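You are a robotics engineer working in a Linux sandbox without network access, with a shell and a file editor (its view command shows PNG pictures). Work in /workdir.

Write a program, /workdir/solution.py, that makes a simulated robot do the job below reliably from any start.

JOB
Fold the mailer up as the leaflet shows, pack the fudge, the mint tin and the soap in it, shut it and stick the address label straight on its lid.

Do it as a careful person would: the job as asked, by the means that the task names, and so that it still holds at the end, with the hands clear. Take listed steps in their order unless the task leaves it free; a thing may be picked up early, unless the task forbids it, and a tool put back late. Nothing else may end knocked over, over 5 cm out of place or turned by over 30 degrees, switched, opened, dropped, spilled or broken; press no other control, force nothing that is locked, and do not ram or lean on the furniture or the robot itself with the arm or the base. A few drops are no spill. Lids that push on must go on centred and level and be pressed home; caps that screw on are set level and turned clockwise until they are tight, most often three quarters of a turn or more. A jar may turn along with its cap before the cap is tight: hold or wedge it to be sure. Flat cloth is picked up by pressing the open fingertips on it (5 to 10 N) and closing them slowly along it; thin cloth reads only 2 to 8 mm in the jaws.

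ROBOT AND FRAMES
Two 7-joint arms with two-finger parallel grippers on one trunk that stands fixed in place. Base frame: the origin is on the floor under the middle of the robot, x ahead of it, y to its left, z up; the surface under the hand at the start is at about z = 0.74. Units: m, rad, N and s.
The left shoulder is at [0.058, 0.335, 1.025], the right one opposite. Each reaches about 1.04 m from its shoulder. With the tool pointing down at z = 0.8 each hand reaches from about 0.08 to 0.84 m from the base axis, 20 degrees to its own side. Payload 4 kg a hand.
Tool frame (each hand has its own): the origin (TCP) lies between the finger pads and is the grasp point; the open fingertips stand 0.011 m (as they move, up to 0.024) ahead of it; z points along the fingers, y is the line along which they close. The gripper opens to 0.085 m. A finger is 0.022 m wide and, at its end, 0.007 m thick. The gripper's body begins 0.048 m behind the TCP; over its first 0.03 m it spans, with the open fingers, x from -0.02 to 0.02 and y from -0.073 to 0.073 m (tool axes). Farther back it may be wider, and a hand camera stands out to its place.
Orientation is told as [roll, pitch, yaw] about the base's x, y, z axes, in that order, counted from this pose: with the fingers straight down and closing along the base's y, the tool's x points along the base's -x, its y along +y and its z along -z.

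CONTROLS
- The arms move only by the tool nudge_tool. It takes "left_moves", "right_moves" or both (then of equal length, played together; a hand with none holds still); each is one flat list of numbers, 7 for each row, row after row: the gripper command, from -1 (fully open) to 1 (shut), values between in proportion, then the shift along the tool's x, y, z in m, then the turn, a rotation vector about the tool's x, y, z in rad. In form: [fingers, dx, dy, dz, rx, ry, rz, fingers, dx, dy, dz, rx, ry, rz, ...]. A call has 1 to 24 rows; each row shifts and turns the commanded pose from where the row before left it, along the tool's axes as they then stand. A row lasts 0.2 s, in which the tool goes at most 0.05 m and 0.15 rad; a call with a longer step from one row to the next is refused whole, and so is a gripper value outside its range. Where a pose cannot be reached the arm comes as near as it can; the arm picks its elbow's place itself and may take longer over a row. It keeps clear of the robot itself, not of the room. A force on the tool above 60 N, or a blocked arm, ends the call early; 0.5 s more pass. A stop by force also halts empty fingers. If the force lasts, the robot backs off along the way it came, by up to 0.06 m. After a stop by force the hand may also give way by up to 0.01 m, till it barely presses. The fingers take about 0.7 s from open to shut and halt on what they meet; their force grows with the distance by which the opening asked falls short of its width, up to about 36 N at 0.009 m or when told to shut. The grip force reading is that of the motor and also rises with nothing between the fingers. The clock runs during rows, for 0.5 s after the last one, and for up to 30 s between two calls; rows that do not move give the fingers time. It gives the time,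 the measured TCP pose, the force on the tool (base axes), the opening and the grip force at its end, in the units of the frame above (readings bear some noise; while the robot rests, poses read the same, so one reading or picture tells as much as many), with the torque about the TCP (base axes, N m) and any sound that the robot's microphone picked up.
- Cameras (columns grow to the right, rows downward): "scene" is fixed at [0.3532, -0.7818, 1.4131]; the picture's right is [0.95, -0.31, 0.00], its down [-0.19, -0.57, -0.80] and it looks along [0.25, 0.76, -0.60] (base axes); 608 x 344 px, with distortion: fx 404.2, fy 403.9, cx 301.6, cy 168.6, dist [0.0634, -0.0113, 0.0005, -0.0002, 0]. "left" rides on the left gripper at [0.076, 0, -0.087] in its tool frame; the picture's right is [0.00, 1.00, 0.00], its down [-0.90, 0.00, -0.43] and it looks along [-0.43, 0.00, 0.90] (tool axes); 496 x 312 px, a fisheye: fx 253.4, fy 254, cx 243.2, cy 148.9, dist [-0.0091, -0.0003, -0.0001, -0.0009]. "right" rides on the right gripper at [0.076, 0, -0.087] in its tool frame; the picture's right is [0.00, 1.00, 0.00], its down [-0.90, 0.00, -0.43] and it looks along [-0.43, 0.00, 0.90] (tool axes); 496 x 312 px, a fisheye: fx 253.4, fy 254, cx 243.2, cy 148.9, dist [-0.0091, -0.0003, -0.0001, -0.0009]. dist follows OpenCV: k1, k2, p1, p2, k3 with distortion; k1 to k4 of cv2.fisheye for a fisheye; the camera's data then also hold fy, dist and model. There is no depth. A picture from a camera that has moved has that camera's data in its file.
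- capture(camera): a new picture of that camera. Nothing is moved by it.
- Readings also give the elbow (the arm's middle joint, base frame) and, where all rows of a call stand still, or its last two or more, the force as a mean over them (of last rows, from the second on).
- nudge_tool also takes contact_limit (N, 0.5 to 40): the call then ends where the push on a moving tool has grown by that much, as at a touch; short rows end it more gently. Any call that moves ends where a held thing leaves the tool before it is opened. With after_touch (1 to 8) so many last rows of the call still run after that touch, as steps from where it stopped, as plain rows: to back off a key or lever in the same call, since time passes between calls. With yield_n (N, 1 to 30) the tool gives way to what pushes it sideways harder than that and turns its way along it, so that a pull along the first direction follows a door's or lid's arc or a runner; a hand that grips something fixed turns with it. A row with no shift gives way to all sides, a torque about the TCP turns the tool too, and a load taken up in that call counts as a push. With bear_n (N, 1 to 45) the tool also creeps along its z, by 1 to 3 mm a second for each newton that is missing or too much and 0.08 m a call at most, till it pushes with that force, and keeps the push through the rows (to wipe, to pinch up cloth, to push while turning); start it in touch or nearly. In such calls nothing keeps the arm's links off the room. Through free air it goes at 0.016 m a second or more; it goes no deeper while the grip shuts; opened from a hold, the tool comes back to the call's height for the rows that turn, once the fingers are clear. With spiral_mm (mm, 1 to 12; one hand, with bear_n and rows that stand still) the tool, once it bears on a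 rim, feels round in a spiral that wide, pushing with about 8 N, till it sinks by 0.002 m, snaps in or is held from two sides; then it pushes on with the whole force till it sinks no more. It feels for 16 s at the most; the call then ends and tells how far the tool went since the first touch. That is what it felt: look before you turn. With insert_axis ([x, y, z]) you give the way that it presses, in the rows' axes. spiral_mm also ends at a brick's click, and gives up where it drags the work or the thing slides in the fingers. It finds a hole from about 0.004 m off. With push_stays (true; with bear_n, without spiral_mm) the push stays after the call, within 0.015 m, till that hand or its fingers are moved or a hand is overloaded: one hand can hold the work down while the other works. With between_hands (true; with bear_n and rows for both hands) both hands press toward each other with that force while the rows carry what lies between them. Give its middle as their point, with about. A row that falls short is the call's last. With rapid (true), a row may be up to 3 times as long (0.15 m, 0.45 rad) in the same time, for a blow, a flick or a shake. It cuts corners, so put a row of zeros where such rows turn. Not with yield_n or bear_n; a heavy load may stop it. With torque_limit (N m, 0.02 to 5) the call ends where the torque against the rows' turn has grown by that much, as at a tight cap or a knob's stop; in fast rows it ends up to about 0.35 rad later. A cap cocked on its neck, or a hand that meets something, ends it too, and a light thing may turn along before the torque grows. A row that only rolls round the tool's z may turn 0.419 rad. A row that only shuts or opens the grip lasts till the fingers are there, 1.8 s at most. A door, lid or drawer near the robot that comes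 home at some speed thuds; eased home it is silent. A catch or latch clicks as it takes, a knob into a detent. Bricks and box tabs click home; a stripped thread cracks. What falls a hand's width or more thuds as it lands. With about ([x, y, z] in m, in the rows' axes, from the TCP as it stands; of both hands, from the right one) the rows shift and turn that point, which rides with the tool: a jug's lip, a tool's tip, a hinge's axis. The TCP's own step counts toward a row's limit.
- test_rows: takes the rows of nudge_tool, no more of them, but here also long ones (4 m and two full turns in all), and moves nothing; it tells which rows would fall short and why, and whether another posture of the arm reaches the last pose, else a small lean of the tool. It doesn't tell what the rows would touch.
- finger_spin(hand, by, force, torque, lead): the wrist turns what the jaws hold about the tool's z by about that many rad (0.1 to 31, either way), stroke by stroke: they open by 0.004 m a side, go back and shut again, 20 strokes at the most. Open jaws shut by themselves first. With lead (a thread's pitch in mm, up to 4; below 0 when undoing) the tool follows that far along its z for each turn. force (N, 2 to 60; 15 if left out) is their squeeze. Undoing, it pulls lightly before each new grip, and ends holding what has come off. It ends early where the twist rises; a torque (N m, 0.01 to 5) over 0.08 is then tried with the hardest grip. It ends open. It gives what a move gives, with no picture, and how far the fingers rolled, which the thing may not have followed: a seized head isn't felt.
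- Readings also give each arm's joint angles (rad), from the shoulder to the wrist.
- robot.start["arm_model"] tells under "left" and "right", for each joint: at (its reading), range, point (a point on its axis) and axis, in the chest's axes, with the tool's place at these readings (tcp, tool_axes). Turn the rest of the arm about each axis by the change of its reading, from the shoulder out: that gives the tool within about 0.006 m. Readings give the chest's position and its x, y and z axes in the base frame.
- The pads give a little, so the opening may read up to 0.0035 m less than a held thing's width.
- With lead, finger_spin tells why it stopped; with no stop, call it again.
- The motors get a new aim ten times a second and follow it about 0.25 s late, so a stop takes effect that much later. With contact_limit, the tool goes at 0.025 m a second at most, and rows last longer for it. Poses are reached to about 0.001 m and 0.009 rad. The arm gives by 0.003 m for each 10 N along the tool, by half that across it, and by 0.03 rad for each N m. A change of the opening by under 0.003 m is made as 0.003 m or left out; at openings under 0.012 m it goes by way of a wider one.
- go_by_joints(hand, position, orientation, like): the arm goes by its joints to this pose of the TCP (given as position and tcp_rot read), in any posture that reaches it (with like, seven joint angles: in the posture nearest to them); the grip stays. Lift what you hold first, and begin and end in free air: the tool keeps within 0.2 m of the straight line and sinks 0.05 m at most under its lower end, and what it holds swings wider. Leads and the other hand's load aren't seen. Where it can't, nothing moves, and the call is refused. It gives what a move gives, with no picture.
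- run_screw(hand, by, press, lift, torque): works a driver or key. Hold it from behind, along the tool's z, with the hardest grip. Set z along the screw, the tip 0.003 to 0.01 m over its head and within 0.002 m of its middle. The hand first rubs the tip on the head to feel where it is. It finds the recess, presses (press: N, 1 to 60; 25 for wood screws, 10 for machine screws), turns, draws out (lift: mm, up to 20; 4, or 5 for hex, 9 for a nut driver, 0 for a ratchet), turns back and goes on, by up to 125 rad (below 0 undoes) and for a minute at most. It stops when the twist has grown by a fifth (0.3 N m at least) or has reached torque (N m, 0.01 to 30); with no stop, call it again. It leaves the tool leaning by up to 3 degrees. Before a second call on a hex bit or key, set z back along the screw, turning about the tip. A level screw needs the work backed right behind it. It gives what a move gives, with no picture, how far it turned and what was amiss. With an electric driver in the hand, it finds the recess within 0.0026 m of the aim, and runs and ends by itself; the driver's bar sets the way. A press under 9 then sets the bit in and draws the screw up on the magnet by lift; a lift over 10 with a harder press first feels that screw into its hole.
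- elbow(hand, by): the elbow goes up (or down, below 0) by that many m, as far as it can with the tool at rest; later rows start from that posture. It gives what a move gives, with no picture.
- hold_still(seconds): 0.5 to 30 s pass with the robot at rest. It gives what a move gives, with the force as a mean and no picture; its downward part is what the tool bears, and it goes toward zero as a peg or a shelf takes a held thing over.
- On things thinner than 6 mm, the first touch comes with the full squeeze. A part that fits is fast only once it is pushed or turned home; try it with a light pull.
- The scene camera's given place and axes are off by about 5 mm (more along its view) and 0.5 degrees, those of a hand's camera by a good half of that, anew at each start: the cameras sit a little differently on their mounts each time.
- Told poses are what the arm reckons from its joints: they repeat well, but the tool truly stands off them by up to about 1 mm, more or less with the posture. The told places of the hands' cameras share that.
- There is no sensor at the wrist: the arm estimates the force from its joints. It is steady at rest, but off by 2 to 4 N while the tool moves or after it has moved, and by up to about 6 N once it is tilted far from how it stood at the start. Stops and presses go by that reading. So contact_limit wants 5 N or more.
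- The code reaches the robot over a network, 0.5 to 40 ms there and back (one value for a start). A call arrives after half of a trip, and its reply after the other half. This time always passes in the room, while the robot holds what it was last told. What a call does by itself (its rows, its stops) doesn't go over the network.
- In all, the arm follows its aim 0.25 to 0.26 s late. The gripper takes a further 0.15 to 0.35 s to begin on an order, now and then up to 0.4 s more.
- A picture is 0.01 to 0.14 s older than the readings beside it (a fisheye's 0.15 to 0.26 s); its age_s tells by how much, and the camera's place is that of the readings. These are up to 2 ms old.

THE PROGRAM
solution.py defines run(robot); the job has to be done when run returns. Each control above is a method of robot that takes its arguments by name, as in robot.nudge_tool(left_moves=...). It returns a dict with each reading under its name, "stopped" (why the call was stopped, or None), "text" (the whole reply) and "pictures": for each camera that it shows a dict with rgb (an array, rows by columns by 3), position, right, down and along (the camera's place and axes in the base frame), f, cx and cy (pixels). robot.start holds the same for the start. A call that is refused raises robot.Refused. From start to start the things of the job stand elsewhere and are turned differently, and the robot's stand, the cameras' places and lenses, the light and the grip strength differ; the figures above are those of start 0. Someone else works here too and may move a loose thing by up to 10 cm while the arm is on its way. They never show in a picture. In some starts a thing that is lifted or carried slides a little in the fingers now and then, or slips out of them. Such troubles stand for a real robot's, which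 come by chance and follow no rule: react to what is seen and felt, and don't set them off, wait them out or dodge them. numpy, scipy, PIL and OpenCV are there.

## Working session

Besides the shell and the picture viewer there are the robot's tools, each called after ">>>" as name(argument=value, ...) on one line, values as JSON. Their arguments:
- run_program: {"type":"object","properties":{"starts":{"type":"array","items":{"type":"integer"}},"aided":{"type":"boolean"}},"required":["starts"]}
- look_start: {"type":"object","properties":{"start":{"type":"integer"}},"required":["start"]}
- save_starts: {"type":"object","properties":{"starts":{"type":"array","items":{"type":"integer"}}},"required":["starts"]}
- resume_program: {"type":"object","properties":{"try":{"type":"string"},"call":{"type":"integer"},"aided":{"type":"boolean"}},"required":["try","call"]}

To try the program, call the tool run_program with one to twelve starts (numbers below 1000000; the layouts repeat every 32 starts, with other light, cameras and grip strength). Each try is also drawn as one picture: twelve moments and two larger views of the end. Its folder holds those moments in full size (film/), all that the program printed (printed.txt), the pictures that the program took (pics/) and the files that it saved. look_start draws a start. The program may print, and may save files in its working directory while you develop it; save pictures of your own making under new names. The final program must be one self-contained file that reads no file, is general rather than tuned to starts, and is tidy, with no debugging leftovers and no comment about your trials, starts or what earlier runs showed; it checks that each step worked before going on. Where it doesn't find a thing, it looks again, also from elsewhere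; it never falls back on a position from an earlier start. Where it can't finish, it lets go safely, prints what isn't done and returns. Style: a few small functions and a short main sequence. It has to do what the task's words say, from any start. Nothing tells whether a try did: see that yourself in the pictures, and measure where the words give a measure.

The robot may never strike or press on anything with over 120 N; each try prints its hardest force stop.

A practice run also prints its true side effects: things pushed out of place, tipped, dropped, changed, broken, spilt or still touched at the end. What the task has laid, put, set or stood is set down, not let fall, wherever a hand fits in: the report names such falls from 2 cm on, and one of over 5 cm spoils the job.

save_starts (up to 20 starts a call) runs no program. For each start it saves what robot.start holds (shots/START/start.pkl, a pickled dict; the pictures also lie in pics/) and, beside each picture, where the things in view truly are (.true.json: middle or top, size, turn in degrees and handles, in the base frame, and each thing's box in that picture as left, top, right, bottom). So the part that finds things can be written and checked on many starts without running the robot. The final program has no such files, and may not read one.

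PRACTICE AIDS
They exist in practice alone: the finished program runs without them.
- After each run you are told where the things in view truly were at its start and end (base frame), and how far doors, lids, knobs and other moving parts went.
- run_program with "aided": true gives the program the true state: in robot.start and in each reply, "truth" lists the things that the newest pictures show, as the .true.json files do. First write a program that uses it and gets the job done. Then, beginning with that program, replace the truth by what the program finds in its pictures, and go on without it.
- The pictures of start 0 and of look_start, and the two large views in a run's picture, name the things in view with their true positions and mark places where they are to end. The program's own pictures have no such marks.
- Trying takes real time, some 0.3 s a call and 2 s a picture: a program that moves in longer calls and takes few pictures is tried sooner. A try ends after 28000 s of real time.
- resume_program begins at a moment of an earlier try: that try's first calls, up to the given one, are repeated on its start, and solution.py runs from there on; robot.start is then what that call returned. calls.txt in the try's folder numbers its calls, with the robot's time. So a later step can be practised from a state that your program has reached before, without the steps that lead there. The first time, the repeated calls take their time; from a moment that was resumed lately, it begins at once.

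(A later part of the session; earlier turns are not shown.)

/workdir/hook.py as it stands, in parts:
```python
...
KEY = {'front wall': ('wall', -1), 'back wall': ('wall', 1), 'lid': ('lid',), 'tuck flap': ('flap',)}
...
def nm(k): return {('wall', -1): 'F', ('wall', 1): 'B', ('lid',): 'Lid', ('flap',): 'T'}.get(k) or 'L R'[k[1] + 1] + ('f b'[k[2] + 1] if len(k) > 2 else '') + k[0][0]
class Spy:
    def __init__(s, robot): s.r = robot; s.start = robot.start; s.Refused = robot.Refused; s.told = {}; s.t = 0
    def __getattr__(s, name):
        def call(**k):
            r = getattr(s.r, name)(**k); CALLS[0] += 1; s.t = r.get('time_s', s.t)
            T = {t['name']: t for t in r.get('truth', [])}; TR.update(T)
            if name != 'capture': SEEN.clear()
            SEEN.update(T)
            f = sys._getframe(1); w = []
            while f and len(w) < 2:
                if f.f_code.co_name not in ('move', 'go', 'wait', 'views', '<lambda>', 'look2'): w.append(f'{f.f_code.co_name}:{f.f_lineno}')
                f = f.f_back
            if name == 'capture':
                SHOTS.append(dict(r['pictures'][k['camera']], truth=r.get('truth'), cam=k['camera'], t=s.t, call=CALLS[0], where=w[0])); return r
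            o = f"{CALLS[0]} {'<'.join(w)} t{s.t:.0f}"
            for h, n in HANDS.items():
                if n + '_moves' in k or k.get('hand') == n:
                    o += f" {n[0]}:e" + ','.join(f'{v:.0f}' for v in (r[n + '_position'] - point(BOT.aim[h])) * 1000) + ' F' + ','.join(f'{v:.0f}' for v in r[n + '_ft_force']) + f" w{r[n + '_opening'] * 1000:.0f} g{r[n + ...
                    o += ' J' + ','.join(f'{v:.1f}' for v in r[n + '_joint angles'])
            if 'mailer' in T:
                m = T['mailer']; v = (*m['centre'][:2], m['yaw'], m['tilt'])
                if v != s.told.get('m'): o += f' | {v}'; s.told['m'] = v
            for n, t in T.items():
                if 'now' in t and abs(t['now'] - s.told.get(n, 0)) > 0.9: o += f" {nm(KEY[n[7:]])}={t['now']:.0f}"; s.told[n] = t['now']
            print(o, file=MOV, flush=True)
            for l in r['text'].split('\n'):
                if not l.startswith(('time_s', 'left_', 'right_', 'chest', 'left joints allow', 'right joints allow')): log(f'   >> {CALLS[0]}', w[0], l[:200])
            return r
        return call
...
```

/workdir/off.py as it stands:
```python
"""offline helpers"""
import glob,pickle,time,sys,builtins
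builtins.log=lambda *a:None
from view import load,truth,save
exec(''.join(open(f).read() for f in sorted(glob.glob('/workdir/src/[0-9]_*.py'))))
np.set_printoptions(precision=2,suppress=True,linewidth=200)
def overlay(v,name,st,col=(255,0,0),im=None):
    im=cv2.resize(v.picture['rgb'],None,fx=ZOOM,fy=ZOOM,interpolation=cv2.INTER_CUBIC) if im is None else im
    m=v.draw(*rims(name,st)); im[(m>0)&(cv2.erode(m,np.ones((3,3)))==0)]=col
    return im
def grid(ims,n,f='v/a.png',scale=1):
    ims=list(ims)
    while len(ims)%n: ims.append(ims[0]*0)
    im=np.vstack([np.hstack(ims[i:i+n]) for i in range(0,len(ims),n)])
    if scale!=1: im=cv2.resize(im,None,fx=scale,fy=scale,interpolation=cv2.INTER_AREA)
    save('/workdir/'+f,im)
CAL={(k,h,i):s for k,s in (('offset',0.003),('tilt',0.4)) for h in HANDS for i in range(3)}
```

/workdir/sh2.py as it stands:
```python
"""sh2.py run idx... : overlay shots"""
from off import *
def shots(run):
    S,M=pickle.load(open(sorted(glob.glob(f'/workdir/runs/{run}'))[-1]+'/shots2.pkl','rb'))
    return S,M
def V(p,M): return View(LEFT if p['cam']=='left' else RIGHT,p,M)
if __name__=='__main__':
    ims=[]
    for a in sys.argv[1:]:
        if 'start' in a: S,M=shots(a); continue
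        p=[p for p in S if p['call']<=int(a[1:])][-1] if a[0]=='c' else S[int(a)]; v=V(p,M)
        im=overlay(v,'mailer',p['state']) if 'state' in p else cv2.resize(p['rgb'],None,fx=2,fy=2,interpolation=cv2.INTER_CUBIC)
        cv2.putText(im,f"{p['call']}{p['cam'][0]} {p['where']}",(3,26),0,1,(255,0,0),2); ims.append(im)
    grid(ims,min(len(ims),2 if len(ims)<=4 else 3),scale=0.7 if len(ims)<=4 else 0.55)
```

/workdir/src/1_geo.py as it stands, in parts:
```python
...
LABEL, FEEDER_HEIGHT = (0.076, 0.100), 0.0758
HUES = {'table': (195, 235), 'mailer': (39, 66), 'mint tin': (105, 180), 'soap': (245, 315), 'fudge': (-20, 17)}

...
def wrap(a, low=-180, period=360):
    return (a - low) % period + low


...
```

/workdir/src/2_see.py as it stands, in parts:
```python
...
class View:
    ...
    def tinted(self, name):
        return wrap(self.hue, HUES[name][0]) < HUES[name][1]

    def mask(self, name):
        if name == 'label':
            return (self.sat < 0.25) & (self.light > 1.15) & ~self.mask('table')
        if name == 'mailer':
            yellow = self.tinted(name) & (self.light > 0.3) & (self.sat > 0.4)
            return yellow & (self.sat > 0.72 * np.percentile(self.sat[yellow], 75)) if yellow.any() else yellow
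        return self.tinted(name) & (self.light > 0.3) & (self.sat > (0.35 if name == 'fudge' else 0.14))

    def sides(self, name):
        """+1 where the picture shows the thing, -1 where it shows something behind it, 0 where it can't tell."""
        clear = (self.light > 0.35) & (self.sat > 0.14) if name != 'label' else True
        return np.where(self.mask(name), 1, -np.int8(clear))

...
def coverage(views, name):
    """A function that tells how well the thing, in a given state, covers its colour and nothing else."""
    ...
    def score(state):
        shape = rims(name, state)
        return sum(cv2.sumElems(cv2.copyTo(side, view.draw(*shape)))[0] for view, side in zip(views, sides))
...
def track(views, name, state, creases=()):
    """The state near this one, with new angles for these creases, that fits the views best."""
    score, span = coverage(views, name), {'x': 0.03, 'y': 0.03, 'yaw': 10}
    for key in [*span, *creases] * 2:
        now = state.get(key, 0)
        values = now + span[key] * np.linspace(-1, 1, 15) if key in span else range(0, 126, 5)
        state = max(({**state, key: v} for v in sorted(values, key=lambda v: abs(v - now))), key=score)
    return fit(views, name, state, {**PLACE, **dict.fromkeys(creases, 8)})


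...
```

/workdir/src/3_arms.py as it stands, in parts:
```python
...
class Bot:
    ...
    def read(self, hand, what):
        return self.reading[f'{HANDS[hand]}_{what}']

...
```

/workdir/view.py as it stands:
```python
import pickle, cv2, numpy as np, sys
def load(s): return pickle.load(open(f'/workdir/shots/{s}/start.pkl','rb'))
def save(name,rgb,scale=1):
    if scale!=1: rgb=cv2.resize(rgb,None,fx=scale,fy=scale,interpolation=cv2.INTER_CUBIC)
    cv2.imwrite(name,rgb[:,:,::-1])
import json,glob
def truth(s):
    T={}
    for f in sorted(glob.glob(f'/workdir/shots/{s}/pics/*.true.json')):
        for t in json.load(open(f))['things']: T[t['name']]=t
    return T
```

View /workdir/start0/pics/000_scene.png

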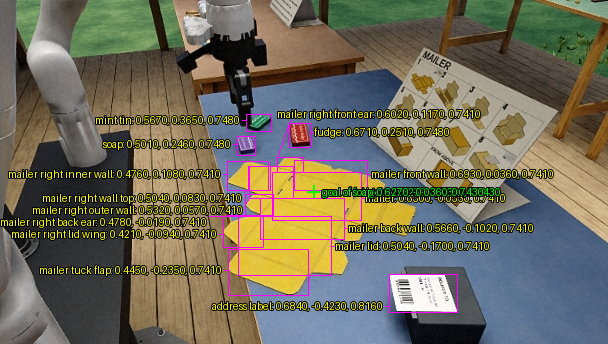

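```bash
cd /workdir && grep -n -A34 "== slid" runs/055_start29/moves.txt | cut -c1-190 | sed 's/ J[-0-9.,]*//g'; echo; grep -A14 "== slid" runs/055_start27/moves.txt | cut -c1-190 | sed 's/ J[-0-9.,]*//g'; echo;  grep -A40 "== slid" runs/055_start6/moves.txt | cut -c1-190 | sed 's/ J[-0-9.,]*//g'
```

```text
119:== slid call 138 t185
120-139 hold:590<raise_front:630 t189 l:e0,-1,0 F0,-0,1 w0 g31
121-140 hold:591<raise_front:630 t190 l:e0,-0,13 F-7,5,26 w0 g30 | (0.503, 0.193, -92.0, 0)
122-141 lift_edge:608<raise_front:632 t193 r:e-1,1,1 F-0,-3,3 w0 g30
123-142 lift_edge:609<raise_front:632 t194 r:e-1,0,0 F-0,-2,4 w0 g30
124-143 lift_edge:610<raise_front:632 t196 r:e-6,1,1 F-7,-3,4 w0 g30 | (0.506, 0.194, -93.0, 0)
125-144 lift_edge:612<raise_front:632 t198 r:e-1,0,0 F-2,-2,2 w0 g30 | (0.507, 0.193, -93.0, 0)
126-145 lift_edge:613<raise_front:632 t198 r:e-0,-0,1 F-1,-2,1 w0 g30
127-146 push_over:621<raise_front:633 t200 r:e-1,0,1 F-2,-4,2 w0 g30
128-147 push_over:622<raise_front:633 t202 r:e-1,-0,1 F-2,-2,2 w0 g30
129-148 push_over:623<raise_front:633 t204 r:e-1,1,0 F-2,-3,1 w0 g30
130-149 push_over:624<raise_front:633 t212
131-150 push_over:625<raise_front:633 t215 r:e-0,-0,0 F0,-2,2 w0 g30
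132-151 let_go:598<raise_front:635 t216 l:e1,-0,1 F0,-1,0 w0 g31 | (0.505, 0.198, -93.0, 0)
133-152 look:407<raise_front:637 t219 l:e1,0,-1 F0,-0,1 w0 g30 r:e0,0,-1 F-0,-3,0 w0 g31
134-153 look:408<raise_front:637 t220
135-  look 155 t220 (506,197,-92.8) q0.93 err 0.8,-0.5,0.2 F=-1
136-156 hold:590<raise_front:630 t225 l:e1,1,1 F1,0,0 w0 g30
137-157 hold:591<raise_front:630 t226 l:e1,1,14 F-6,4,28 w0 g30 | (0.505, 0.197, -93.0, 0)
138-158 lift_edge:608<raise_front:632 t230 r:e0,1,1 F-0,-2,2 w0 g30
139-159 lift_edge:609<raise_front:632 t231 r:e0,1,1 F-1,-1,2 w0 g30
140-160 lift_edge:610<raise_front:632 t232 r:e-5,1,1 F-7,-1,3 w0 g30 | (0.509, 0.197, -93.0, 0)
141-161 lift_edge:612<raise_front:632 t234 r:e-0,0,1 F-1,-1,0 w0 g30 | (0.51, 0.197, -93.0, 0)
142-162 lift_edge:613<raise_front:632 t235 r:e-0,-0,1 F-0,-2,2 w0 g30
143-163 push_over:621<raise_front:633 t236 r:e-1,1,1 F-1,-1,2 w0 g30
144-164 push_over:622<raise_front:633 t239 r:e-0,0,1 F-1,-1,2 w0 g30
145-165 push_over:623<raise_front:633 t241 r:e1,0,1 F-1,-2,1 w0 g30
146-166 push_over:624<raise_front:633 t249
147-167 push_over:625<raise_front:633 t252 r:e0,0,0 F0,-4,1 w0 g30
148-168 let_go:598<raise_front:635 t253 l:e-0,1,1 F0,1,-1 w0 g30 | (0.507, 0.201, -93.0, 0)
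149-169 look:407<raise_front:637 t256 l:e0,0,1 F2,-0,-0 w0 g31 r:e0,0,-1 F-0,-3,1 w0 g30
150-170 look:408<raise_front:637 t257
151-  look 172 t257 (508,201,-93.0) q0.93 err 1.3,0.2,0.0 F=-1
152-173 hold:590<raise_front:630 t262 l:e1,0,-0 F0,0,1 w0 g30
153-174 hold:591<raise_front:630 t263 l:e1,0,14 F-7,4,26 w0 g30 | (0.508, 0.201, -93.0, 0)

== slid call 77 t116
78 hold:590<raise_front:630 t120 l:e-0,-1,0 F2,1,1 w0 g17
79 hold:591<raise_front:630 t121 l:e1,-0,13 F-5,7,29 w0 g17
80 lift_edge:608<raise_front:632 t125 r:e-0,-0,-0 F1,-0,0 w0 g17
81 lift_edge:609<raise_front:632 t126 r:e0,-0,1 F1,-0,2 w0 g16
82 lift_edge:610<raise_front:632 t127 r:e-6,0,1 F-8,-0,4 w0 g11 | (0.459, 0.134, -90.0, 0)
83 lift_edge:612<raise_front:632 t129 r:e-2,1,10 F-5,-5,17 w0 g11 | (0.464, 0.134, -91.0, 0) F=83
84 lift_edge:613<raise_front:632 t130 r:e1,-0,0 F2,0,1 w0 g17 F=39
85 push_over:621<raise_front:633 t131 r:e-1,0,0 F1,-0,0 w0 g16
86 push_over:622<raise_front:633 t134 r:e-1,-0,-0 F-2,-1,-2 w0 g10 | (0.464, 0.134, -91.0, 1) B=1 F=83
87 push_over:623<raise_front:633 t135 r:e1,0,3 F-2,-1,5 w0 g17 | (0.464, 0.134, -91.0, 0) F=134 B=0
88 push_over:624<raise_front:633 t144
89 push_over:625<raise_front:633 t146 r:e-1,-0,1 F0,1,-1 w0 g17 F=79
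90 let_go:598<raise_front:635 t147 l:e-0,-0,1 F3,1,0 w0 g17 | (0.46, 0.139, -91.0, 0)
91 look:407<raise_front:637 t150 l:e-0,0,-0 F2,1,-2 w0 g17 r:e-0,0,0 F0,1,-1 w0 g17

== slid call 140 t186
141 hold:590<raise_front:630 t190 l:e-1,-1,-0 F-0,-0,-0 w0 g30
142 hold:591<raise_front:630 t191 l:e-0,-1,14 F-7,5,22 w0 g30
143 lift_edge:608<raise_front:632 t194 r:e-0,0,-0 F-1,-0,-1 w0 g31
144 lift_edge:609<raise_front:632 t195 r:e1,0,-0 F1,-0,2 w0 g31
145 lift_edge:610<raise_front:632 t196 r:e-4,-0,-1 F-7,-0,3 w0 g33 | (0.51, 0.026, -87.0, 0)
146 lift_edge:612<raise_front:632 t198 r:e1,0,-0 F0,-1,1 w0 g30 | (0.511, 0.026, -87.0, 0)
147 lift_edge:613<raise_front:632 t199 r:e1,1,0 F-0,-1,1 w0 g31
148 push_over:621<raise_front:633 t201 r:e0,1,-0 F-0,-1,2 w0 g32
149 push_over:622<raise_front:633 t203 r:e0,-0,1 F0,-0,1 w0 g31
150 push_over:623<raise_front:633 t205 r:e1,-0,0 F-2,-2,-0 w0 g31
151 push_over:624<raise_front:633 t213
152 push_over:625<raise_front:633 t216 r:e1,1,-1 F-1,-1,-0 w0 g31
153 let_go:598<raise_front:635 t218 l:e-1,-1,-1 F-1,-0,0 w0 g30 | (0.509, 0.031, -87.0, 0)
154 look:407<raise_front:637 t220 l:e-1,-1,-0 F-1,0,-1 w0 g30 r:e0,0,-1 F-1,3,2 w0 g31
155 look:408<raise_front:637 t221
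  look 157 t221 (507,31,-87.1) q0.95 err -1.8,0.0,-0.1 F=3
158 hold:590<raise_front:630 t225 l:e-1,-1,-0 F-1,1,1 w0 g31
159 hold:591<raise_front:630 t226 l:e0,-0,14 F-7,6,23 w0 g31 | (0.509, 0.03, -87.0, 0)
160 lift_edge:608<raise_front:632 t230 r:e1,-0,0 F-0,0,2 w0 g31
161 lift_edge:609<raise_front:632 t231 r:e-0,0,0 F1,-1,1 w0 g31
162 lift_edge:610<raise_front:632 t232 r:e-4,-0,-1 F-6,-2,-0 w0 g33 | (0.513, 0.03, -87.0, 0)
163 lift_edge:612<raise_front:632 t234 r:e-1,0,0 F-3,1,1 w0 g33 | (0.516, 0.03, -88.0, 0) F=83
164 lift_edge:613<raise_front:632 t235 r:e0,0,0 F1,0,1 w0 g31 F=39
165 push_over:621<raise_front:633 t237 r:e-0,0,0 F-1,2,-0 w0 g31
166 push_over:622<raise_front:633 t239 r:e-0,0,0 F-4,1,-0 w0 g33 F=83
167 push_over:623<raise_front:633 t241 r:e2,1,3 F-2,-1,4 w0 g30 F=134
168 push_over:624<raise_front:633 t249
169 push_over:625<raise_front:633 t252 r:e-0,-0,0 F-0,-0,2 w0 g31 F=79
170 let_go:598<raise_front:635 t253 l:e-0,-0,0 F-0,1,-1 w0 g30 | (0.512, 0.034, -88.0, 0)
171 look:407<raise_front:637 t255 l:e-0,-0,0 F-1,0,-2 w0 g30 r:e0,0,0 F0,2,-0 w0 g31
172 look:408<raise_front:637 t256
   best [0.89]
   best [0.89, 0.89, 0.89]
  look 174 t256 (512,35,-88.0) q0.89 err 0.2,1.4,-0.0 F=80
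== raise_front() call 174 t256
175 lift_ear:645<<genexpr>:796 t266 l:e-1,0,0 F-0,1,-1 w0 g30
176 lift_ear:645<<genexpr>:796 t266 l:e-0,0,1 F-2,1,1 w0 g30
177 hold:590<lift_ear:646 t269 r:e1,1,1 F-2,1,0 w0 g31
178 hold:591<lift_ear:646 t270 r:e1,1,10 F-3,-2,16 w0 g31
179 lift_edge:608<lift_ear:647 t272 l:e-1,-1,0 F-0,-0,0 w0 g30
```

```bash
cd /workdir && grep -v "best" runs/055_start6/log.txt | tail -42 | cut -c1-170; grep -v best runs/055_start27/log.txt | tail -12 | cut -c1-220
```

```text
  look 116 t158 (518,15,-75.9) q0.98 err -0.2,0.9,0.1
  look 124 t168 (510,25,-83.2) q0.96 err -0.7,0.6,-0.2
  look 132 t177 (507,28,-86.1) q0.95 err -1.0,1.0,-0.1
  look 140 t186 (505,28,-87.1) q0.94 err -0.7,0.7,-0.1
== slid call 140 t186
  look 157 t221 (507,31,-87.1) q0.95 err -1.8,0.0,-0.1 F=3
  look 174 t256 (512,35,-88.0) q0.89 err 0.2,1.4,-0.0 F=80
== raise_front() call 174 t256
  look 189 t287 (512,35,-88.1) q0.89 err -0.3,1.9,-0.1 F=80 Lbe=42/42
== lift_ear() call 189 t287
  look 203 t327 (510,36,-88.2) q0.95 err 0.0,1.2,-0.2 F=79 B=80 Lbe=0/0
== raise_back() call 203 t327
   >> 215 fold_ears:694 stopped in row 3 (right hand): the held thing left the tool; the commanded pose is now the measured one
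  look 220 t379 (510,36,-88.3) q0.97 err -0.1,1.0,-0.3 F=70 B=68 Lfe=110/90 Lbe=125/89
== fold_ears(-1,) call 220 t379
   >> 232 fold_ears:694 stopped in row 3 (left hand): the held thing left the tool; the commanded pose is now the measured one
  look 237 t429 (510,36,-88.3) q0.98 err 0.2,1.1,-0.3 F=70 B=69 Rfe=105/91 Rbe=92/90
== fold_ears(1,) call 237 t429
  look 247 t445 (511,36,-87.9) q0.98 err 0.4,0.7,0.1 F=70 B=83 Lfe=95/90 Lbe=125/89 Rfe=100/91 Rbe=94
== pull_upright(1,) call 247 t445
  look 257 t460 (509,36,-89.0) q0.92 err 0.3,1.0,0.0 F=95 B=81 Lfe=80/89 Lbe=125/89 Rfe=1/91 Rbe=98
== pull_upright(-1,) call 257 t460
  look 264 t473 (511,35,-88.3) q0.99 err 0.5,0.6,0.7 F=126/91 B=92/92
  look 277 t500 (511,34,-88.6) q0.96 err 1.1,-1.2,0.4 Li=97
== bend_inner(-1,) call 277 t500
  look 285 t513 (511,34,-88.6) q0.94 err 1.3,-0.6,0.4 Lo=18 Li=86
== lift_outer(-1,) call 285 t513
   >> 302 roll_in:785 heard: click, click
  look 309 t547 (515,35,-88.9) q0.91 err 4.1,-0.4,0.1 Lo=120
== roll_in(-1,) call 309 t547
  look 315 t555 (512,36,-89.4) q0.95 err 1.2,1.3,-0.4 F=111 B=91 Lo=131/90
== side call 315 t555
  look 321 t563 (512,38,-90.3) q0.84 err 1.3,1.8,-0.3 F=125/90 B=91/91
  look 334 t591 (513,39,-90.0) q0.75 err 1.9,2.2,-1.0 Ri=97
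== bend_inner(1,) call 334 t591
  look 342 t605 (513,39,-90.2) q0.77 err 1.9,3.1,-1.2 Ro=18 Ri=86
== lift_outer(1,) call 342 t605
   >> 357 roll_in:785 heard: click, click
  look 369 t643 (513,39,-90.2) q0.77 err 1.9,3.1,-1.2 Ro=90
EXC run:896 run:828 fold_tray:819 fold_side:805 until:796 <genexpr>:796 roll_in:790 look2:876 look:416 Failed('the mailer is not seen')
== end call 369 t643
real 947.3
  look 94 t151 (460,138,-90.8) q0.88 err -0.2,-1.2,0.2 F=80
== raise_front() call 94 t151
  look 109 t179 (460,138,-90.9) q0.87 err -1.2,-1.3,0.1 F=80 Lbe=44/43
== lift_ear() call 109 t179
  look 123 t218 (453,144,-95.2) q0.97 err -1.0,-0.5,-0.2 F=80 B=81 Lbe=5/5
== raise_back() call 123 t218
  look 131 t230 (512,140,-94.1) q0.95 err 1.0,-0.3,-0.1 F=126 B=77
  look 139 t239 (514,139,-92.9) q0.96 err -1.4,-1.0,0.1 F=81 B=77
   >> 146 fold_ears:688 left hand out of reach, approached as far as the arm can: row 5 (row 5: joint 6, 7 at its end (1 is at the shoulder); short by 0.013 m and 0.017 rad)
EXC run:896 run:828 fold_tray:815 until:796 <genexpr>:796 fold_ears:688 go:375 move:367 Failed('a pose is out of reach')
== end call 146 t267
real 286.4
```

```bash
cd /workdir && python3 sh2.py 055_start6 c256 c257 c314 c315
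```

```text
(no output)
```

View /workdir/v/a.png

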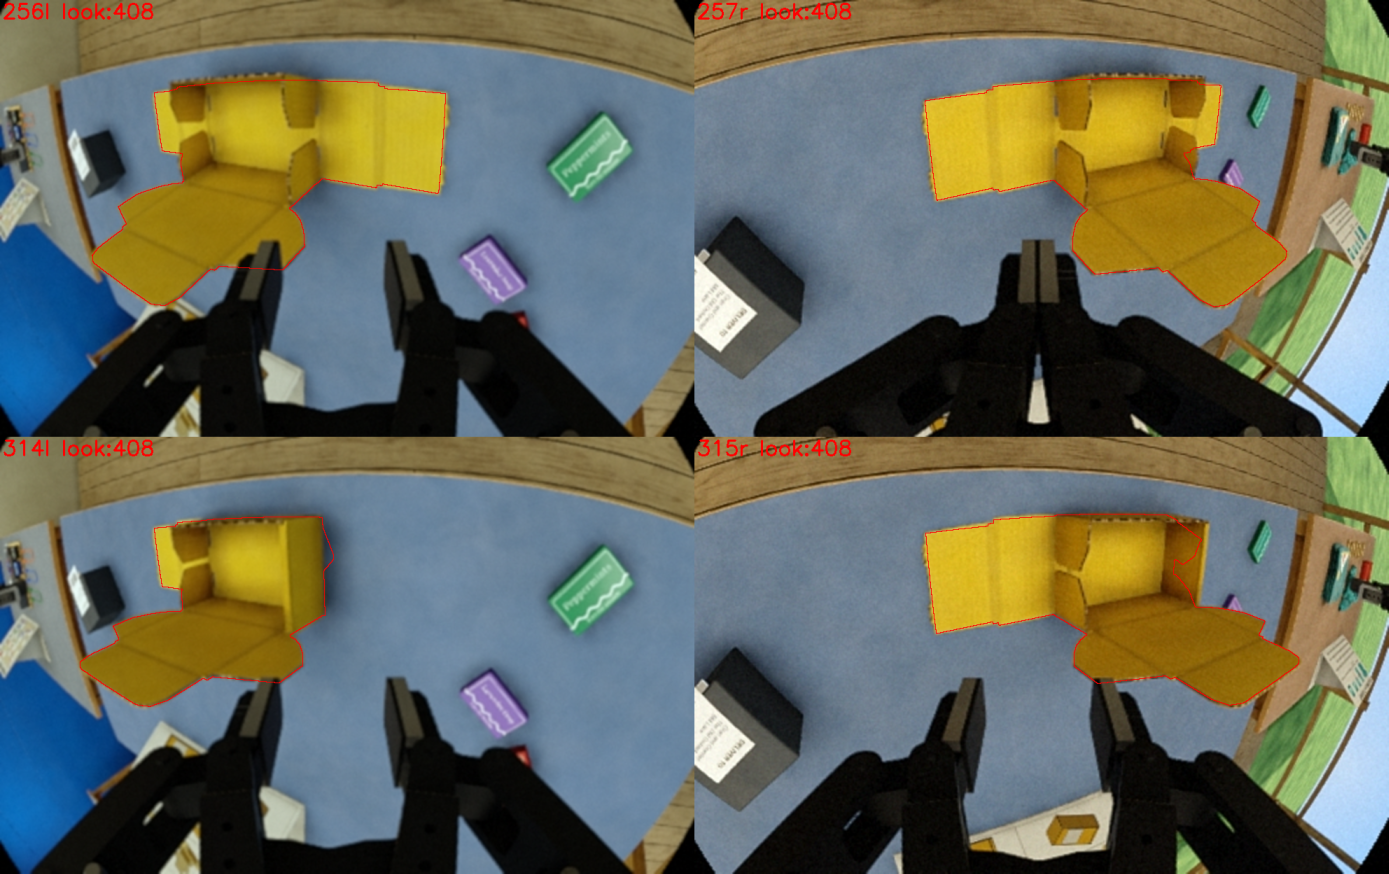

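```bash
cd /workdir && cat > t4.py <<'EOF'
from sh2 import *
S,M=shots('055_start6')
ims=[]
for c in (257,315):
    p=[p for p in S if p['call']==c][0]; v=V(p,M); s=v.sides('mailer')
    ims.append(np.uint8(np.dstack([s*127+127]*3))); ims.append(np.uint8(np.dstack([np.clip((v.hue-25)*8,0,255)]*3)))
    for x,y in ((690,150),(545,150),(700,165),(620,160),(650,300),(500,20),(930,200)):
        print(c,x,y,v.hue[y,x].round(),v.sat[y,x].round(2),v.light[y,x].round(2))
grid(ims,2,scale=0.6)
EOF
python3 t4.py
```

```text
257 690 150 38.0 0.96 0.96
257 545 150 42.0 0.99 1.08
257 700 165 41.0 0.99 1.04
257 620 160 48.0 0.86 1.48
257 650 300 43.0 0.95 1.12
257 500 20 38.0 0.54 0.98
257 930 200 123.0 0.19 0.6
315 690 150 35.0 0.98 0.85
315 545 150 41.0 0.99 1.12
315 700 165 38.0 0.98 0.99
315 620 160 48.0 0.86 1.45
315 650 300 40.0 0.95 1.0
315 500 20 38.0 0.54 0.99
315 930 200 144.0 0.21 0.71
```

View /workdir/v/a.png

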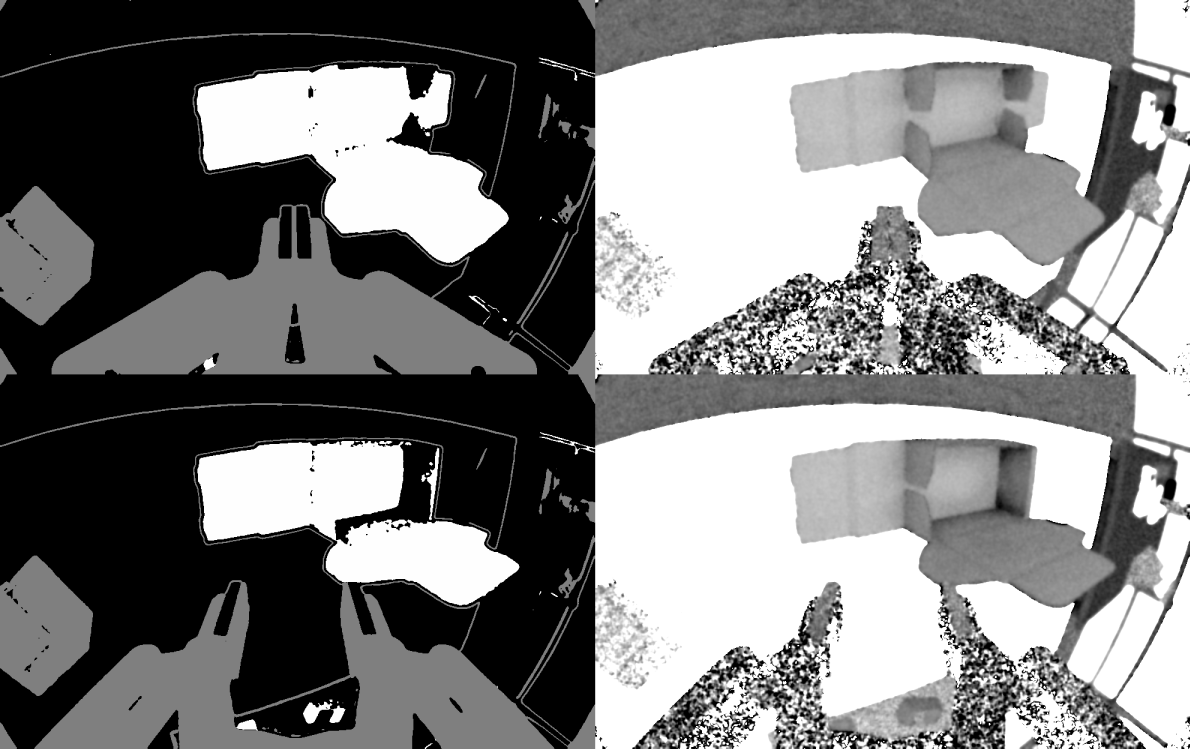

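```bash
cd /workdir && python3 - <<'EOF'
import re
s=open('src/2_see.py').read()
s=s.replace("""            yellow = self.tinted(name) & (self.light > 0.3) & (self.sat > 0.4)
            return yellow & (self.sat > 0.72 * np.percentile(self.sat[yellow], 75)) if yellow.any() else yellow
""","""            yellow = self.tinted(name) & (self.light > 0.3) & (self.sat > 0.4)
            rich = self.sat / np.percentile(self.sat[yellow], 75) if yellow.any() else 0
            return yellow & (rich > 0.72) | self.tinted('shaded card') & (self.light > 0.3) & (rich > 0.9)
""")
s=s.replace("""        clear = (self.light > 0.35) & (self.sat > 0.14) if name != 'label' else True
""","""        finger_pad = self.tinted('mailer') & (self.light < 0.6)
        clear = (self.light > 0.35) & (self.sat > 0.14) & ~finger_pad if name != 'label' else True
""")
s=s.replace("""        now = state.get(key, 0)
        values = now + span[key] * np.linspace(-1, 1, 15) if key in span else range(0, 126, 5)
        state = max(({**state, key: v} for v in sorted(values, key=lambda v: abs(v - now))), key=score)
""","""        now, doubt = (state[key], 0) if key in span else (expected.get(key, 0), 8)
        values = now + span[key] * np.linspace(-1, 1, 15) if key in span else [now, *range(0, 126, 5)]
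        state = max(({**state, key: v} for v in values), key=lambda s: score(s) - doubt * abs(s[key] - now))
""").replace("""    score, span = coverage(views, name), {'x': 0.03, 'y': 0.03, 'yaw': 10}
""","""    score, span, expected = coverage(views, name), {'x': 0.03, 'y': 0.03, 'yaw': 10}, state
""")
open('src/2_see.py','w').write(s)
s=open('src/1_geo.py').read()
s=s.replace("""HUES = {'table': (195, 235), 'mailer': (39, 66), 'mint tin': (105, 180), 'soap': (245, 315), 'fudge': (-20, 17)}""",
"""HUES = {'table': (195, 235), 'mailer': (39, 66), 'shaded card': (25, 39),
        'mint tin': (105, 180), 'soap': (245, 315), 'fudge': (-20, 17)}""")
open('src/1_geo.py','w').write(s)
EOF
cat > ev.py <<'EOF'
"""ev.py run : re-run track on all looks, from true state rounded"""
from sh2 import *
src=open('hook.py').read(); exec(src[src.index('KEY = '):src.index('class Spy')])
def truths(run):
    out={}; cur={}
    inv_={nm(k):k for k in KEY.values()}
    for l in open(sorted(glob.glob(f'/workdir/runs/{run}'))[-1]+'/moves.txt'):
        if not l[0].isdigit(): continue
        m=re.search(r'\| \(([^)]*)\)',l)
        if m: a=list(map(float,m[1].split(','))); cur.update(x=a[0],y=a[1],yaw=a[2])
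        for k,v in re.findall(r' ([A-Za-z]+)=(-?\d+)',l): cur[inv_[k]]=float(v)
        out[int(l.split()[0])]=dict(cur)
    return out
if __name__=='__main__':
  for run in sys.argv[2:]:
    S,M=shots(run); T=truths(run); i=0
    while i<len(S):
        p=S[i]; g=[p]; i+=1
        if 'state' not in p: continue
        if i<len(S) and S[i]['call']==p['call']+1: g.append(S[i]); i+=1
        if p['call']<int(sys.argv[1]): continue
        t=T[max(c for c in T if c<p['call'])]
        st={k:(v+0.004 if k in('x','y') else v+2 if k=='yaw' else v-7 if k in p['creases'] else v) for k,v in t.items()}
        t0=time.time(); r=track([V(q,M) for q in g],'mailer',st,p['creases'])
        print(p['call'],len(g),f"{time.time()-t0:.1f}s q{r['agreement']:.2f} {(r['x']-t['x'])*1000:.1f},{(r['y']-t['y'])*1000:.1f},{wrap(r['yaw']-t['yaw']):.1f}",*[f"{nm(c)}={r[c]:.0f}/{t.get(c,0):.0f}" for c in p['creases']])
EOF
python3 ev.py 150 055_start6; python3 ev.py 90 055_start27
```

```text
156 2 0.7s q0.96 -2.0,0.0,-0.1 F=3/0
173 2 0.8s q0.92 0.2,1.4,-0.0 F=80/79
188 2 1.1s q0.90 -0.4,1.8,-0.0 F=80/79 Lbe=42/42
202 2 1.4s q0.95 -0.0,1.2,-0.2 F=80/79 B=80/81 Lbe=-0/1
219 2 1.4s q0.99 -0.2,1.1,-0.3 F=70/69 B=68/69 Lfe=83/90 Lbe=90/89
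236 2 1.4s q0.99 0.1,1.2,-0.3 F=70/69 B=69/69 Rfe=84/91 Rbe=87/90
246 2 1.7s q1.00 0.3,0.8,0.1 F=70/69 B=83/83 Lfe=83/90 Lbe=83/89 Rfe=84/91 Rbe=84/90
256 2 2.0s q1.00 0.3,0.9,0.0 F=83/79 B=81/81 Lfe=82/89 Lbe=83/89 Rfe=84/91 Rbe=84/90
264 1 0.6s q0.99 0.2,0.8,0.7 F=90/91 B=92/92
277 1 0.4s q0.98 0.8,-0.7,0.3 Li=81/92
285 1 0.5s q0.96 1.0,-0.4,0.4 Lo=18/19 Li=78/80
309 1 0.4s q0.96 -0.3,1.6,0.4 Lo=90/90
314 2 1.3s q0.99 0.4,1.6,-0.2 F=95/90 B=91/91 Lo=91/90
321 1 0.6s q0.98 1.8,1.4,-0.4 F=95/90 B=91/91
334 1 0.4s q0.98 1.2,1.3,-0.8 Ri=81/92
342 1 0.6s q0.97 1.3,2.6,-1.0 Ro=18/48 Ri=81/80
369 1 0.5s q0.97 0.4,0.6,-0.9 Ro=89/90
93 2 0.7s q0.90 -0.3,-1.2,0.2 F=80/79
108 2 0.9s q0.90 -1.2,-1.1,0.1 F=80/79 Lbe=44/43
122 2 1.0s q0.97 -1.0,-0.5,-0.2 F=80/79 B=81/81 Lbe=5/5
130 2 0.8s q0.96 1.0,-0.2,-0.2 F=86/79 B=77/81
138 2 0.8s q0.96 -1.4,-1.0,0.1 F=81/79 B=77/81
```

```bash
cd /workdir && cat mock.py; echo; echo -----; cat clear.py | head -60; cat map32.py | head -30
```

```text
"""kinematic dry run: python3 mock.py x y yaw  (solution.py) -> reach / hand-hand clearance per call"""
import sys, numpy as np
from scipy.spatial import cKDTree
from scipy.spatial.transform import Rotation as Rot
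DOWN = np.diag([-1.0, 1.0, -1.0])
def boxp(x0,x1,y0,y1,z0,z1,d=0.006):
    g=[np.linspace(a,b,max(2,int(abs(b-a)/d)+1)) for a,b in((x0,x1),(y0,y1),(z0,z1))]
    I=np.stack(np.meshgrid(*[np.arange(len(a)) for a in g],indexing='ij'),-1).reshape(-1,3)
    keep=((I==0)|(I==[len(a)-1 for a in g])).any(1)
    return np.stack(np.meshgrid(*g,indexing='ij'),-1).reshape(-1,3)[keep]
_c={}
def cloud(w):
    w=round(w,2)
    if w in _c: return _c[w]
    t=np.sqrt(0.0575**2-(w/2-0.0057)**2)-0.033; P=[];N=[]
    def add(n,p): P.append(p); N.extend([n]*len(p))
    for s in(1,-1):
        add('pad',boxp(-.011,.011,s*w/2,s*(w/2+.0075),t-.04,t))
        a=np.array([w/2+.031,t-.047]); b=np.array([.062+.011*min(1,w/.04),-.064-.02*w/.085])
        for k in np.linspace(0,1,9):
            y,z=a+k*(b-a); add('link',boxp(-.019,.019,s*(y-.025),s*y,z-.002,z+.002))
    th=np.linspace(0,6.28,36)
    for z in np.arange(-.32,-.047,.008):
        r=.047 if z<-.14 else .04
        add('body',np.c_[(r if z<-.078 else .02)*np.cos(th),r*np.sin(th),th*0+z])
    add('cam',boxp(.058,.096,-.02,.02,-.115,-.078)); add('bracket',boxp(.04,.085,-.025,.025,-.17,-.11))
    add('box',boxp(-.07,-.04,-.02,.02,-.125,-.095))
    _c[w]=np.vstack(P),np.array(N); return _c[w]
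SH={'left':np.array([.058,.335,1.025]),'right':np.array([.058,-.335,1.025])}
def reach(h,T):
    W=T[:3,3]-.3095*T[:3,2]; d=np.linalg.norm(W-SH[h]); return min(d-.245,.733-d)
def world(T,w): P,N=cloud(w); return P@T[:3,:3].T+T[:3,3],N
def clearance(TL,wl,TR,wr):
    A,NA=world(TL,wl);B,NB=world(TR,wr); d,i=cKDTree(A).query(B,distance_upper_bound=.05); k=d.argmin()
    return (d[k],NA[i[k]],NB[k]) if np.isfinite(d[k]) else (.05,'','')
class Mock:
    class Refused(Exception): pass
    def __init__(s,x,y,yaw):
        s.T={h:np.eye(4) for h in SH}; s.w={h:.085 for h in SH}; s.t=0; s.n=0; s.yaw={h:0 for h in SH}
        for h,p in(('left',[.5,.25,1.0]),('right',[.45,-.25,1.05])): s.T[h][:3,:3]=DOWN; s.T[h][:3,3]=p
        s.truth=[dict(name='mailer',centre=[x,y,.741],yaw=yaw,tilt=0)]; s.start=s.reply()
    def reply(s):
        r=dict(time_s=s.t,stopped=None,text='time_s',truth=s.truth,pictures={c:{} for c in('left','right','scene')})
        for h in SH: r.update({h+'_position':s.T[h][:3,3].copy(),h+'_tcp_rot':Rot.from_matrix(s.T[h][:3,:3]@DOWN).as_euler('xyz'),h+'_opening':s.w[h],h+'_ft_force':[0,0,0],h+'_joint angles':[0]*7,h+'_elbow':[2]*3})
        return r
    def capture(s,camera): return s.reply()
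    def hold_still(s,seconds): s.t+=seconds; return s.reply()
    def nudge_tool(s,**k):
        M={h:np.reshape(k[h+'_moves'],(-1,7)) for h in SH if h+'_moves' in k}; s.n+=1
        best=(1,);rc={h:1 for h in M};low={h:(1,'') for h in M}
        for i in range(len(next(iter(M.values())))):
            for h in M:
                r=M[h][i];D=np.eye(4);D[:3,3]=r[1:4];D[:3,:3]=Rot.from_rotvec(r[4:]).as_matrix(); s.T[h]=s.T[h]@D; s.w[h]=(1-r[0])*.0425
                s.yaw[h]-=np.degrees(r[6])
                rc[h]=min(rc[h],reach(h,s.T[h])); P,N=world(s.T[h],s.w[h]); m=N!='pad'; j=P[m,2].argmin(); low[h]=min(low[h],(P[m,2][j]-.74,str(N[m][j])))
            best=min(best,clearance(s.T['left'],s.w['left'],s.T['right'],s.w['right'])); s.t+=.2
        s.t+=.5; o=''
        if best[0]<.015: o+=f' HANDS {best[0]*1000:.0f} {best[1]}-{best[2]}'
        for h in M:
            if rc[h]<.02: o+=f' REACH {h} {rc[h]*1000:.0f}'
            if low[h][0]<.015: o+=f' LOW {h} {low[h][0]*1000:.0f} {low[h][1]}'
            y=s.yaw[h]*(1 if h=='left' else -1)
            if not -45<y<295: o+=f' YAW {h} {s.yaw[h]:.0f}'
        if o:
            f=sys._getframe(); ln=[]
            while f:
                if f.f_code.co_filename=='solution.py' and f.f_code.co_name!='go': ln.append(f'{f.f_code.co_name}:{f.f_lineno}')
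                if f.f_code.co_name=='go': ln.append(repr(f.f_locals.get('tag')))
                f=f.f_back
            print(' '.join(ln),o)
        return s.reply()
if __name__=='__main__':
    g={}; exec(compile(open('solution.py').read(),'solution.py','exec'),g); m=Mock(*map(float,sys.argv[1:4])); g['run'](m); print('time',m.t)

-----
"""clearance helpers for pose design"""
import numpy as np
from mock import *
src=open('/workdir/base.py').read()+open('/workdir/dev.py').read().replace("open('log.txt', 'w')","open('/dev/null','w')")+open('/workdir/model.py').read()
exec(src)
_g={}
def cardpts(a):
    P=[];N=[]
    for k,(T,o) in card(a).items():
        if k not in _g:
            o=np.array(o,np.float32); g=np.stack(np.meshgrid(np.arange(0,200,3.),np.arange(-120,120,3.)),-1).reshape(-1,2)
            g=g[[cv2.pointPolygonTest(o,tuple(map(float,p)),False)>=0 for p in g]]
            e=np.vstack([np.linspace(o[i-1],o[i],int(np.linalg.norm(o[i]-o[i-1])/2)+2) for i in range(len(o))])
            _g[k]=np.vstack([g,e])/1000
        p=_g[k]@T[:3,:2].T+T[:3,3]; P.append(p); N+=[k]*len(p)
    return np.vstack(P),np.array(N)
def gaps(T,w,a,lim=0.012):
    """T tool pose in box frame"""
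    C,N=cardpts(a); H,M=world(T,w); d,i=cKDTree(H).query(C,distance_upper_bound=lim); o={}
    for k in set(N[np.isfinite(d)]):
        j=np.where(N==k)[0]; j=j[d[j].argmin()]; o[str(k)]=(round(float(d[j])*1000),str(M[i[j]]))
    return o
I4=np.eye(4)
from view import *
from base import *
ims=[]
for s in range(32):
    S=load(s); T=truth(s)
    res=0.004
    im=ortho(S['pictures']['scene'],[1.15,0.85,0.74],[0,-1,0],[-1,0,0],int(1.65/res),int(0.95/res),res).copy()
    cv2.putText(im,str(s),(3,16),0,0.6,(255,0,0),2)
    for x in (0.3,0.5,0.7,0.9): cv2.line(im,(0,int((1.15-x)/res)),(8,int((1.15-x)/res)),(255,255,255),1)
    cv2.drawMarker(im,(int(0.85/res),int((1.15-.52)/res)),(255,0,255),0,8)
    ims.append(im)
    m=T['mailer']; print(s,m['centre'][:2],m['yaw'],[ (n[:4],T[n]['centre'][:2],T[n]['yaw']) for n in ('fudge','mint tin','soap','address label') if n in T])
for k in range(2):
    I=ims[16*k:16*k+16]
    save(f'v/map{k}.png',np.vstack([np.hstack(I[i:i+4]) for i in range(0,16,4)]))
print([k for k in T if not k.startswith('mailer ')])
```

```bash
cd /workdir && python3 - <<'EOF'
from view import *
import numpy as np
np.set_printoptions(precision=3,suppress=True,linewidth=200)
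S=load(0); m=S['arm_model']; print(m.keys()); print(m['left'])
for s in range(32):
    T=truth(s); t=T['address label']; print(s,t['centre'][:2],t['yaw'],end=' | ')
EOF
grep -h "fold_ears\|roll_in" runs/055_start27/moves.txt | cut -c1-150 | head; grep -h "fold_ears" runs/055_start6/moves.txt | cut -c1-150 | head -14
```

```text
dict_keys(['left', 'right'])
{'at': [-0.30281, 0.52552, -0.88383, 1.50273, 0.41207, 1.30812, 2.51938], 'range': [[-3.05433, 3.05433], [-2.19911, 2.19911], [-3.05433, 3.05433], [0.03491, 2.53073], [-3.05433, 3.05433], [-2.04204, 2.04204], [-3.05433, 3.05433]], 'point': [[0.06, 0.33, -0.1284], [0.0584, 0.3351, 0.0], [0.1572, 0.3727, 0.182], [0.2551, 0.399, 0.3665], [0.4159, 0.2766, 0.315], [0.4989, 0.2168, 0.2876], [0.4988, 0.2164, 0.1202]], 'axis': [[0.0, 0.0, -1.0], [-0.2982, 0.9545, 0.0], [0.4788, 0.1496, 0.8651], [0.4493, 0.8048, -0.3879], [0.785, -0.5629, -0.2586], [0.5825, 0.8128, -0.0011], [0.0002, -0.0015, -1.0]], 'slides': [False, False, False, False, False, False, False], 'tcp': [0.4989, 0.2162, -0.0219], 'tool_axes': [[-1.0, -0.0004, -0.0002], [-0.0004, 1.0, -0.0015], [0.0002, -0.0015, -1.0]]}
0 [0.684, -0.423] -108.0 | 1 [0.431, -0.327] -65.0 | 2 [0.493, -0.422] -105.0 | 3 [0.475, -0.386] -121.0 | 4 [0.658, -0.347] -64.0 | 5 [0.577, -0.331] -69.0 | 6 [0.577, -0.465] -62.0 | 7 [0.508, -0.313] -109.0 | 8 [0.438, -0.333] -78.0 | 9 [0.636, -0.367] -77.0 | 10 [0.568, -0.334] -107.0 | 11 [0.621, -0.279] -108.0 | 12 [0.564, -0.39] -112.0 | 13 [0.498, -0.448] -88.0 | 14 [0.645, -0.457] -70.0 | 15 [0.537, -0.445] -80.0 | 16 [0.441, -0.389] -75.0 | 17 [0.519, -0.302] -127.0 | 18 [0.518, -0.36] -90.0 | 19 [0.718, -0.457] -52.0 | 20 [0.609, -0.344] -88.0 | 21 [0.548, -0.394] -113.0 | 22 [0.694, -0.358] -111.0 | 23 [0.523, -0.341] -119.0 | 24 [0.429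, -0.294] -115.0 | 25 [0.577, -0.295] -80.0 | 26 [0.592, -0.445] -63.0 | 27 [0.487, -0.3] -119.0 | 28 [0.487, -0.401] -122.0 | 29 [0.53, -0.286] -53.0 | 30 [0.62, -0.41] -102.0 | 31 [0.651, -0.248] -116.0 | 140 hold:590<fold_ears:684 t243 r:e-1,-0,-0 F1,1,1 w40 g0 J0.6,1.0,-0.5,1.3,0.7,0.9,1.7 F=78 B=77
141 hold:591<fold_ears:684 t245 r:e-0,0,11 F-4,-3,20 w42 g5 J0.6,1.0,-0.5,1.3,0.7,0.9,1.7
142 fold_ears:688<<genexpr>:796 t247 l:e-0,0,1 F1,1,-0 w0 g17 J-1.4,1.2,-1.4,2.1,0.6,0.8,2.7
143 fold_ears:689<<genexpr>:796 t252 l:e0,-0,1 F2,1,-0 w0 g17 J-0.7,1.6,-1.5,1.5,0.8,1.3,3.0 Lfe=157 F=71
144 fold_ears:690<<genexpr>:796 t261
145 fold_ears:691<<genexpr>:796 t264 l:e0,-0,-0 F0,1,2 w0 g17 J-1.1,1.4,-1.6,1.5,0.7,1.3,2.9 Lfe=93
146 fold_ears:688<<genexpr>:796 t267 l:e-12,2,2 F0,2,-2 w0 g17 J-0.5,1.8,-2.5,0.7,1.4,2.1,3.1
   >> 146 fold_ears:688 left hand out of reach, approached as far as the arm can: row 5 (row 5: joint 6, 7 at its end (1 is at the shoulder); short by
EXC run:896 run:828 fold_tray:815 until:796 <genexpr>:796 fold_ears:688 go:375 move:367 Failed('a pose is out of reach')
204 hold:590<fold_ears:684 t331 r:e-1,1,-0 F0,-1,1 w40 g0 J0.3,0.9,-0.7,1.7,1.0,0.8,1.7 Rbe=-5
205 hold:591<fold_ears:684 t332 r:e1,0,11 F-5,-5,20 w41 g5 J0.3,0.9,-0.6,1.6,1.0,0.8,1.7
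206 fold_ears:688<<genexpr>:796 t336 l:e-0,0,1 F-1,-1,-1 w0 g35 J-1.2,1.0,-1.3,2.3,0.7,0.3,2.3
207 fold_ears:689<<genexpr>:796 t341 l:e0,-0,1 F1,1,0 w0 g34 J-0.6,1.4,-1.3,1.6,0.7,1.0,2.8 Lfe=153 F=69
208 fold_ears:690<<genexpr>:796 t349
209 fold_ears:691<<genexpr>:796 t351 l:e-0,-0,-0 F-1,0,-0 w0 g34 J-1.0,1.3,-1.4,1.8,0.6,0.9,2.7 Lfe=90
210 fold_ears:688<<genexpr>:796 t354 l:e-1,-0,0 F-2,1,-1 w0 g35 J-0.7,1.5,-1.6,1.0,0.6,1.5,3.1
211 fold_ears:689<<genexpr>:796 t359 l:e-1,0,1 F-2,0,-2 w0 g34 J-0.5,1.1,-0.7,2.1,0.9,-0.3,2.0 Lbe=150 B=69
212 fold_ears:690<<genexpr>:796 t367
213 fold_ears:691<<genexpr>:796 t370 l:e0,-0,0 F-2,0,-1 w0 g35 J-1.1,1.5,-1.5,1.7,0.8,1.0,2.6
214 park:402<fold_ears:693 t372 l:e0,1,-0 F-0,1,-1 w0 g34 J-1.0,1.0,-1.7,1.6,0.6,1.4,2.5 Lbe=89
215 fold_ears:694<<genexpr>:796 t373 r:e0,-1,-29 F-1,0,0 w40 g0 J0.3,0.8,-0.7,1.6,0.9,0.9,1.8
   >> 215 fold_ears:694 stopped in row 3 (right hand): the held thing left the tool; the commanded pose is now the measured one
216 fold_ears:694<<genexpr>:796 t375 r:e-1,0,-1 F-0,-0,-0 w40 g0 J0.3,0.8,-0.8,1.6,0.8,1.0,1.9
```

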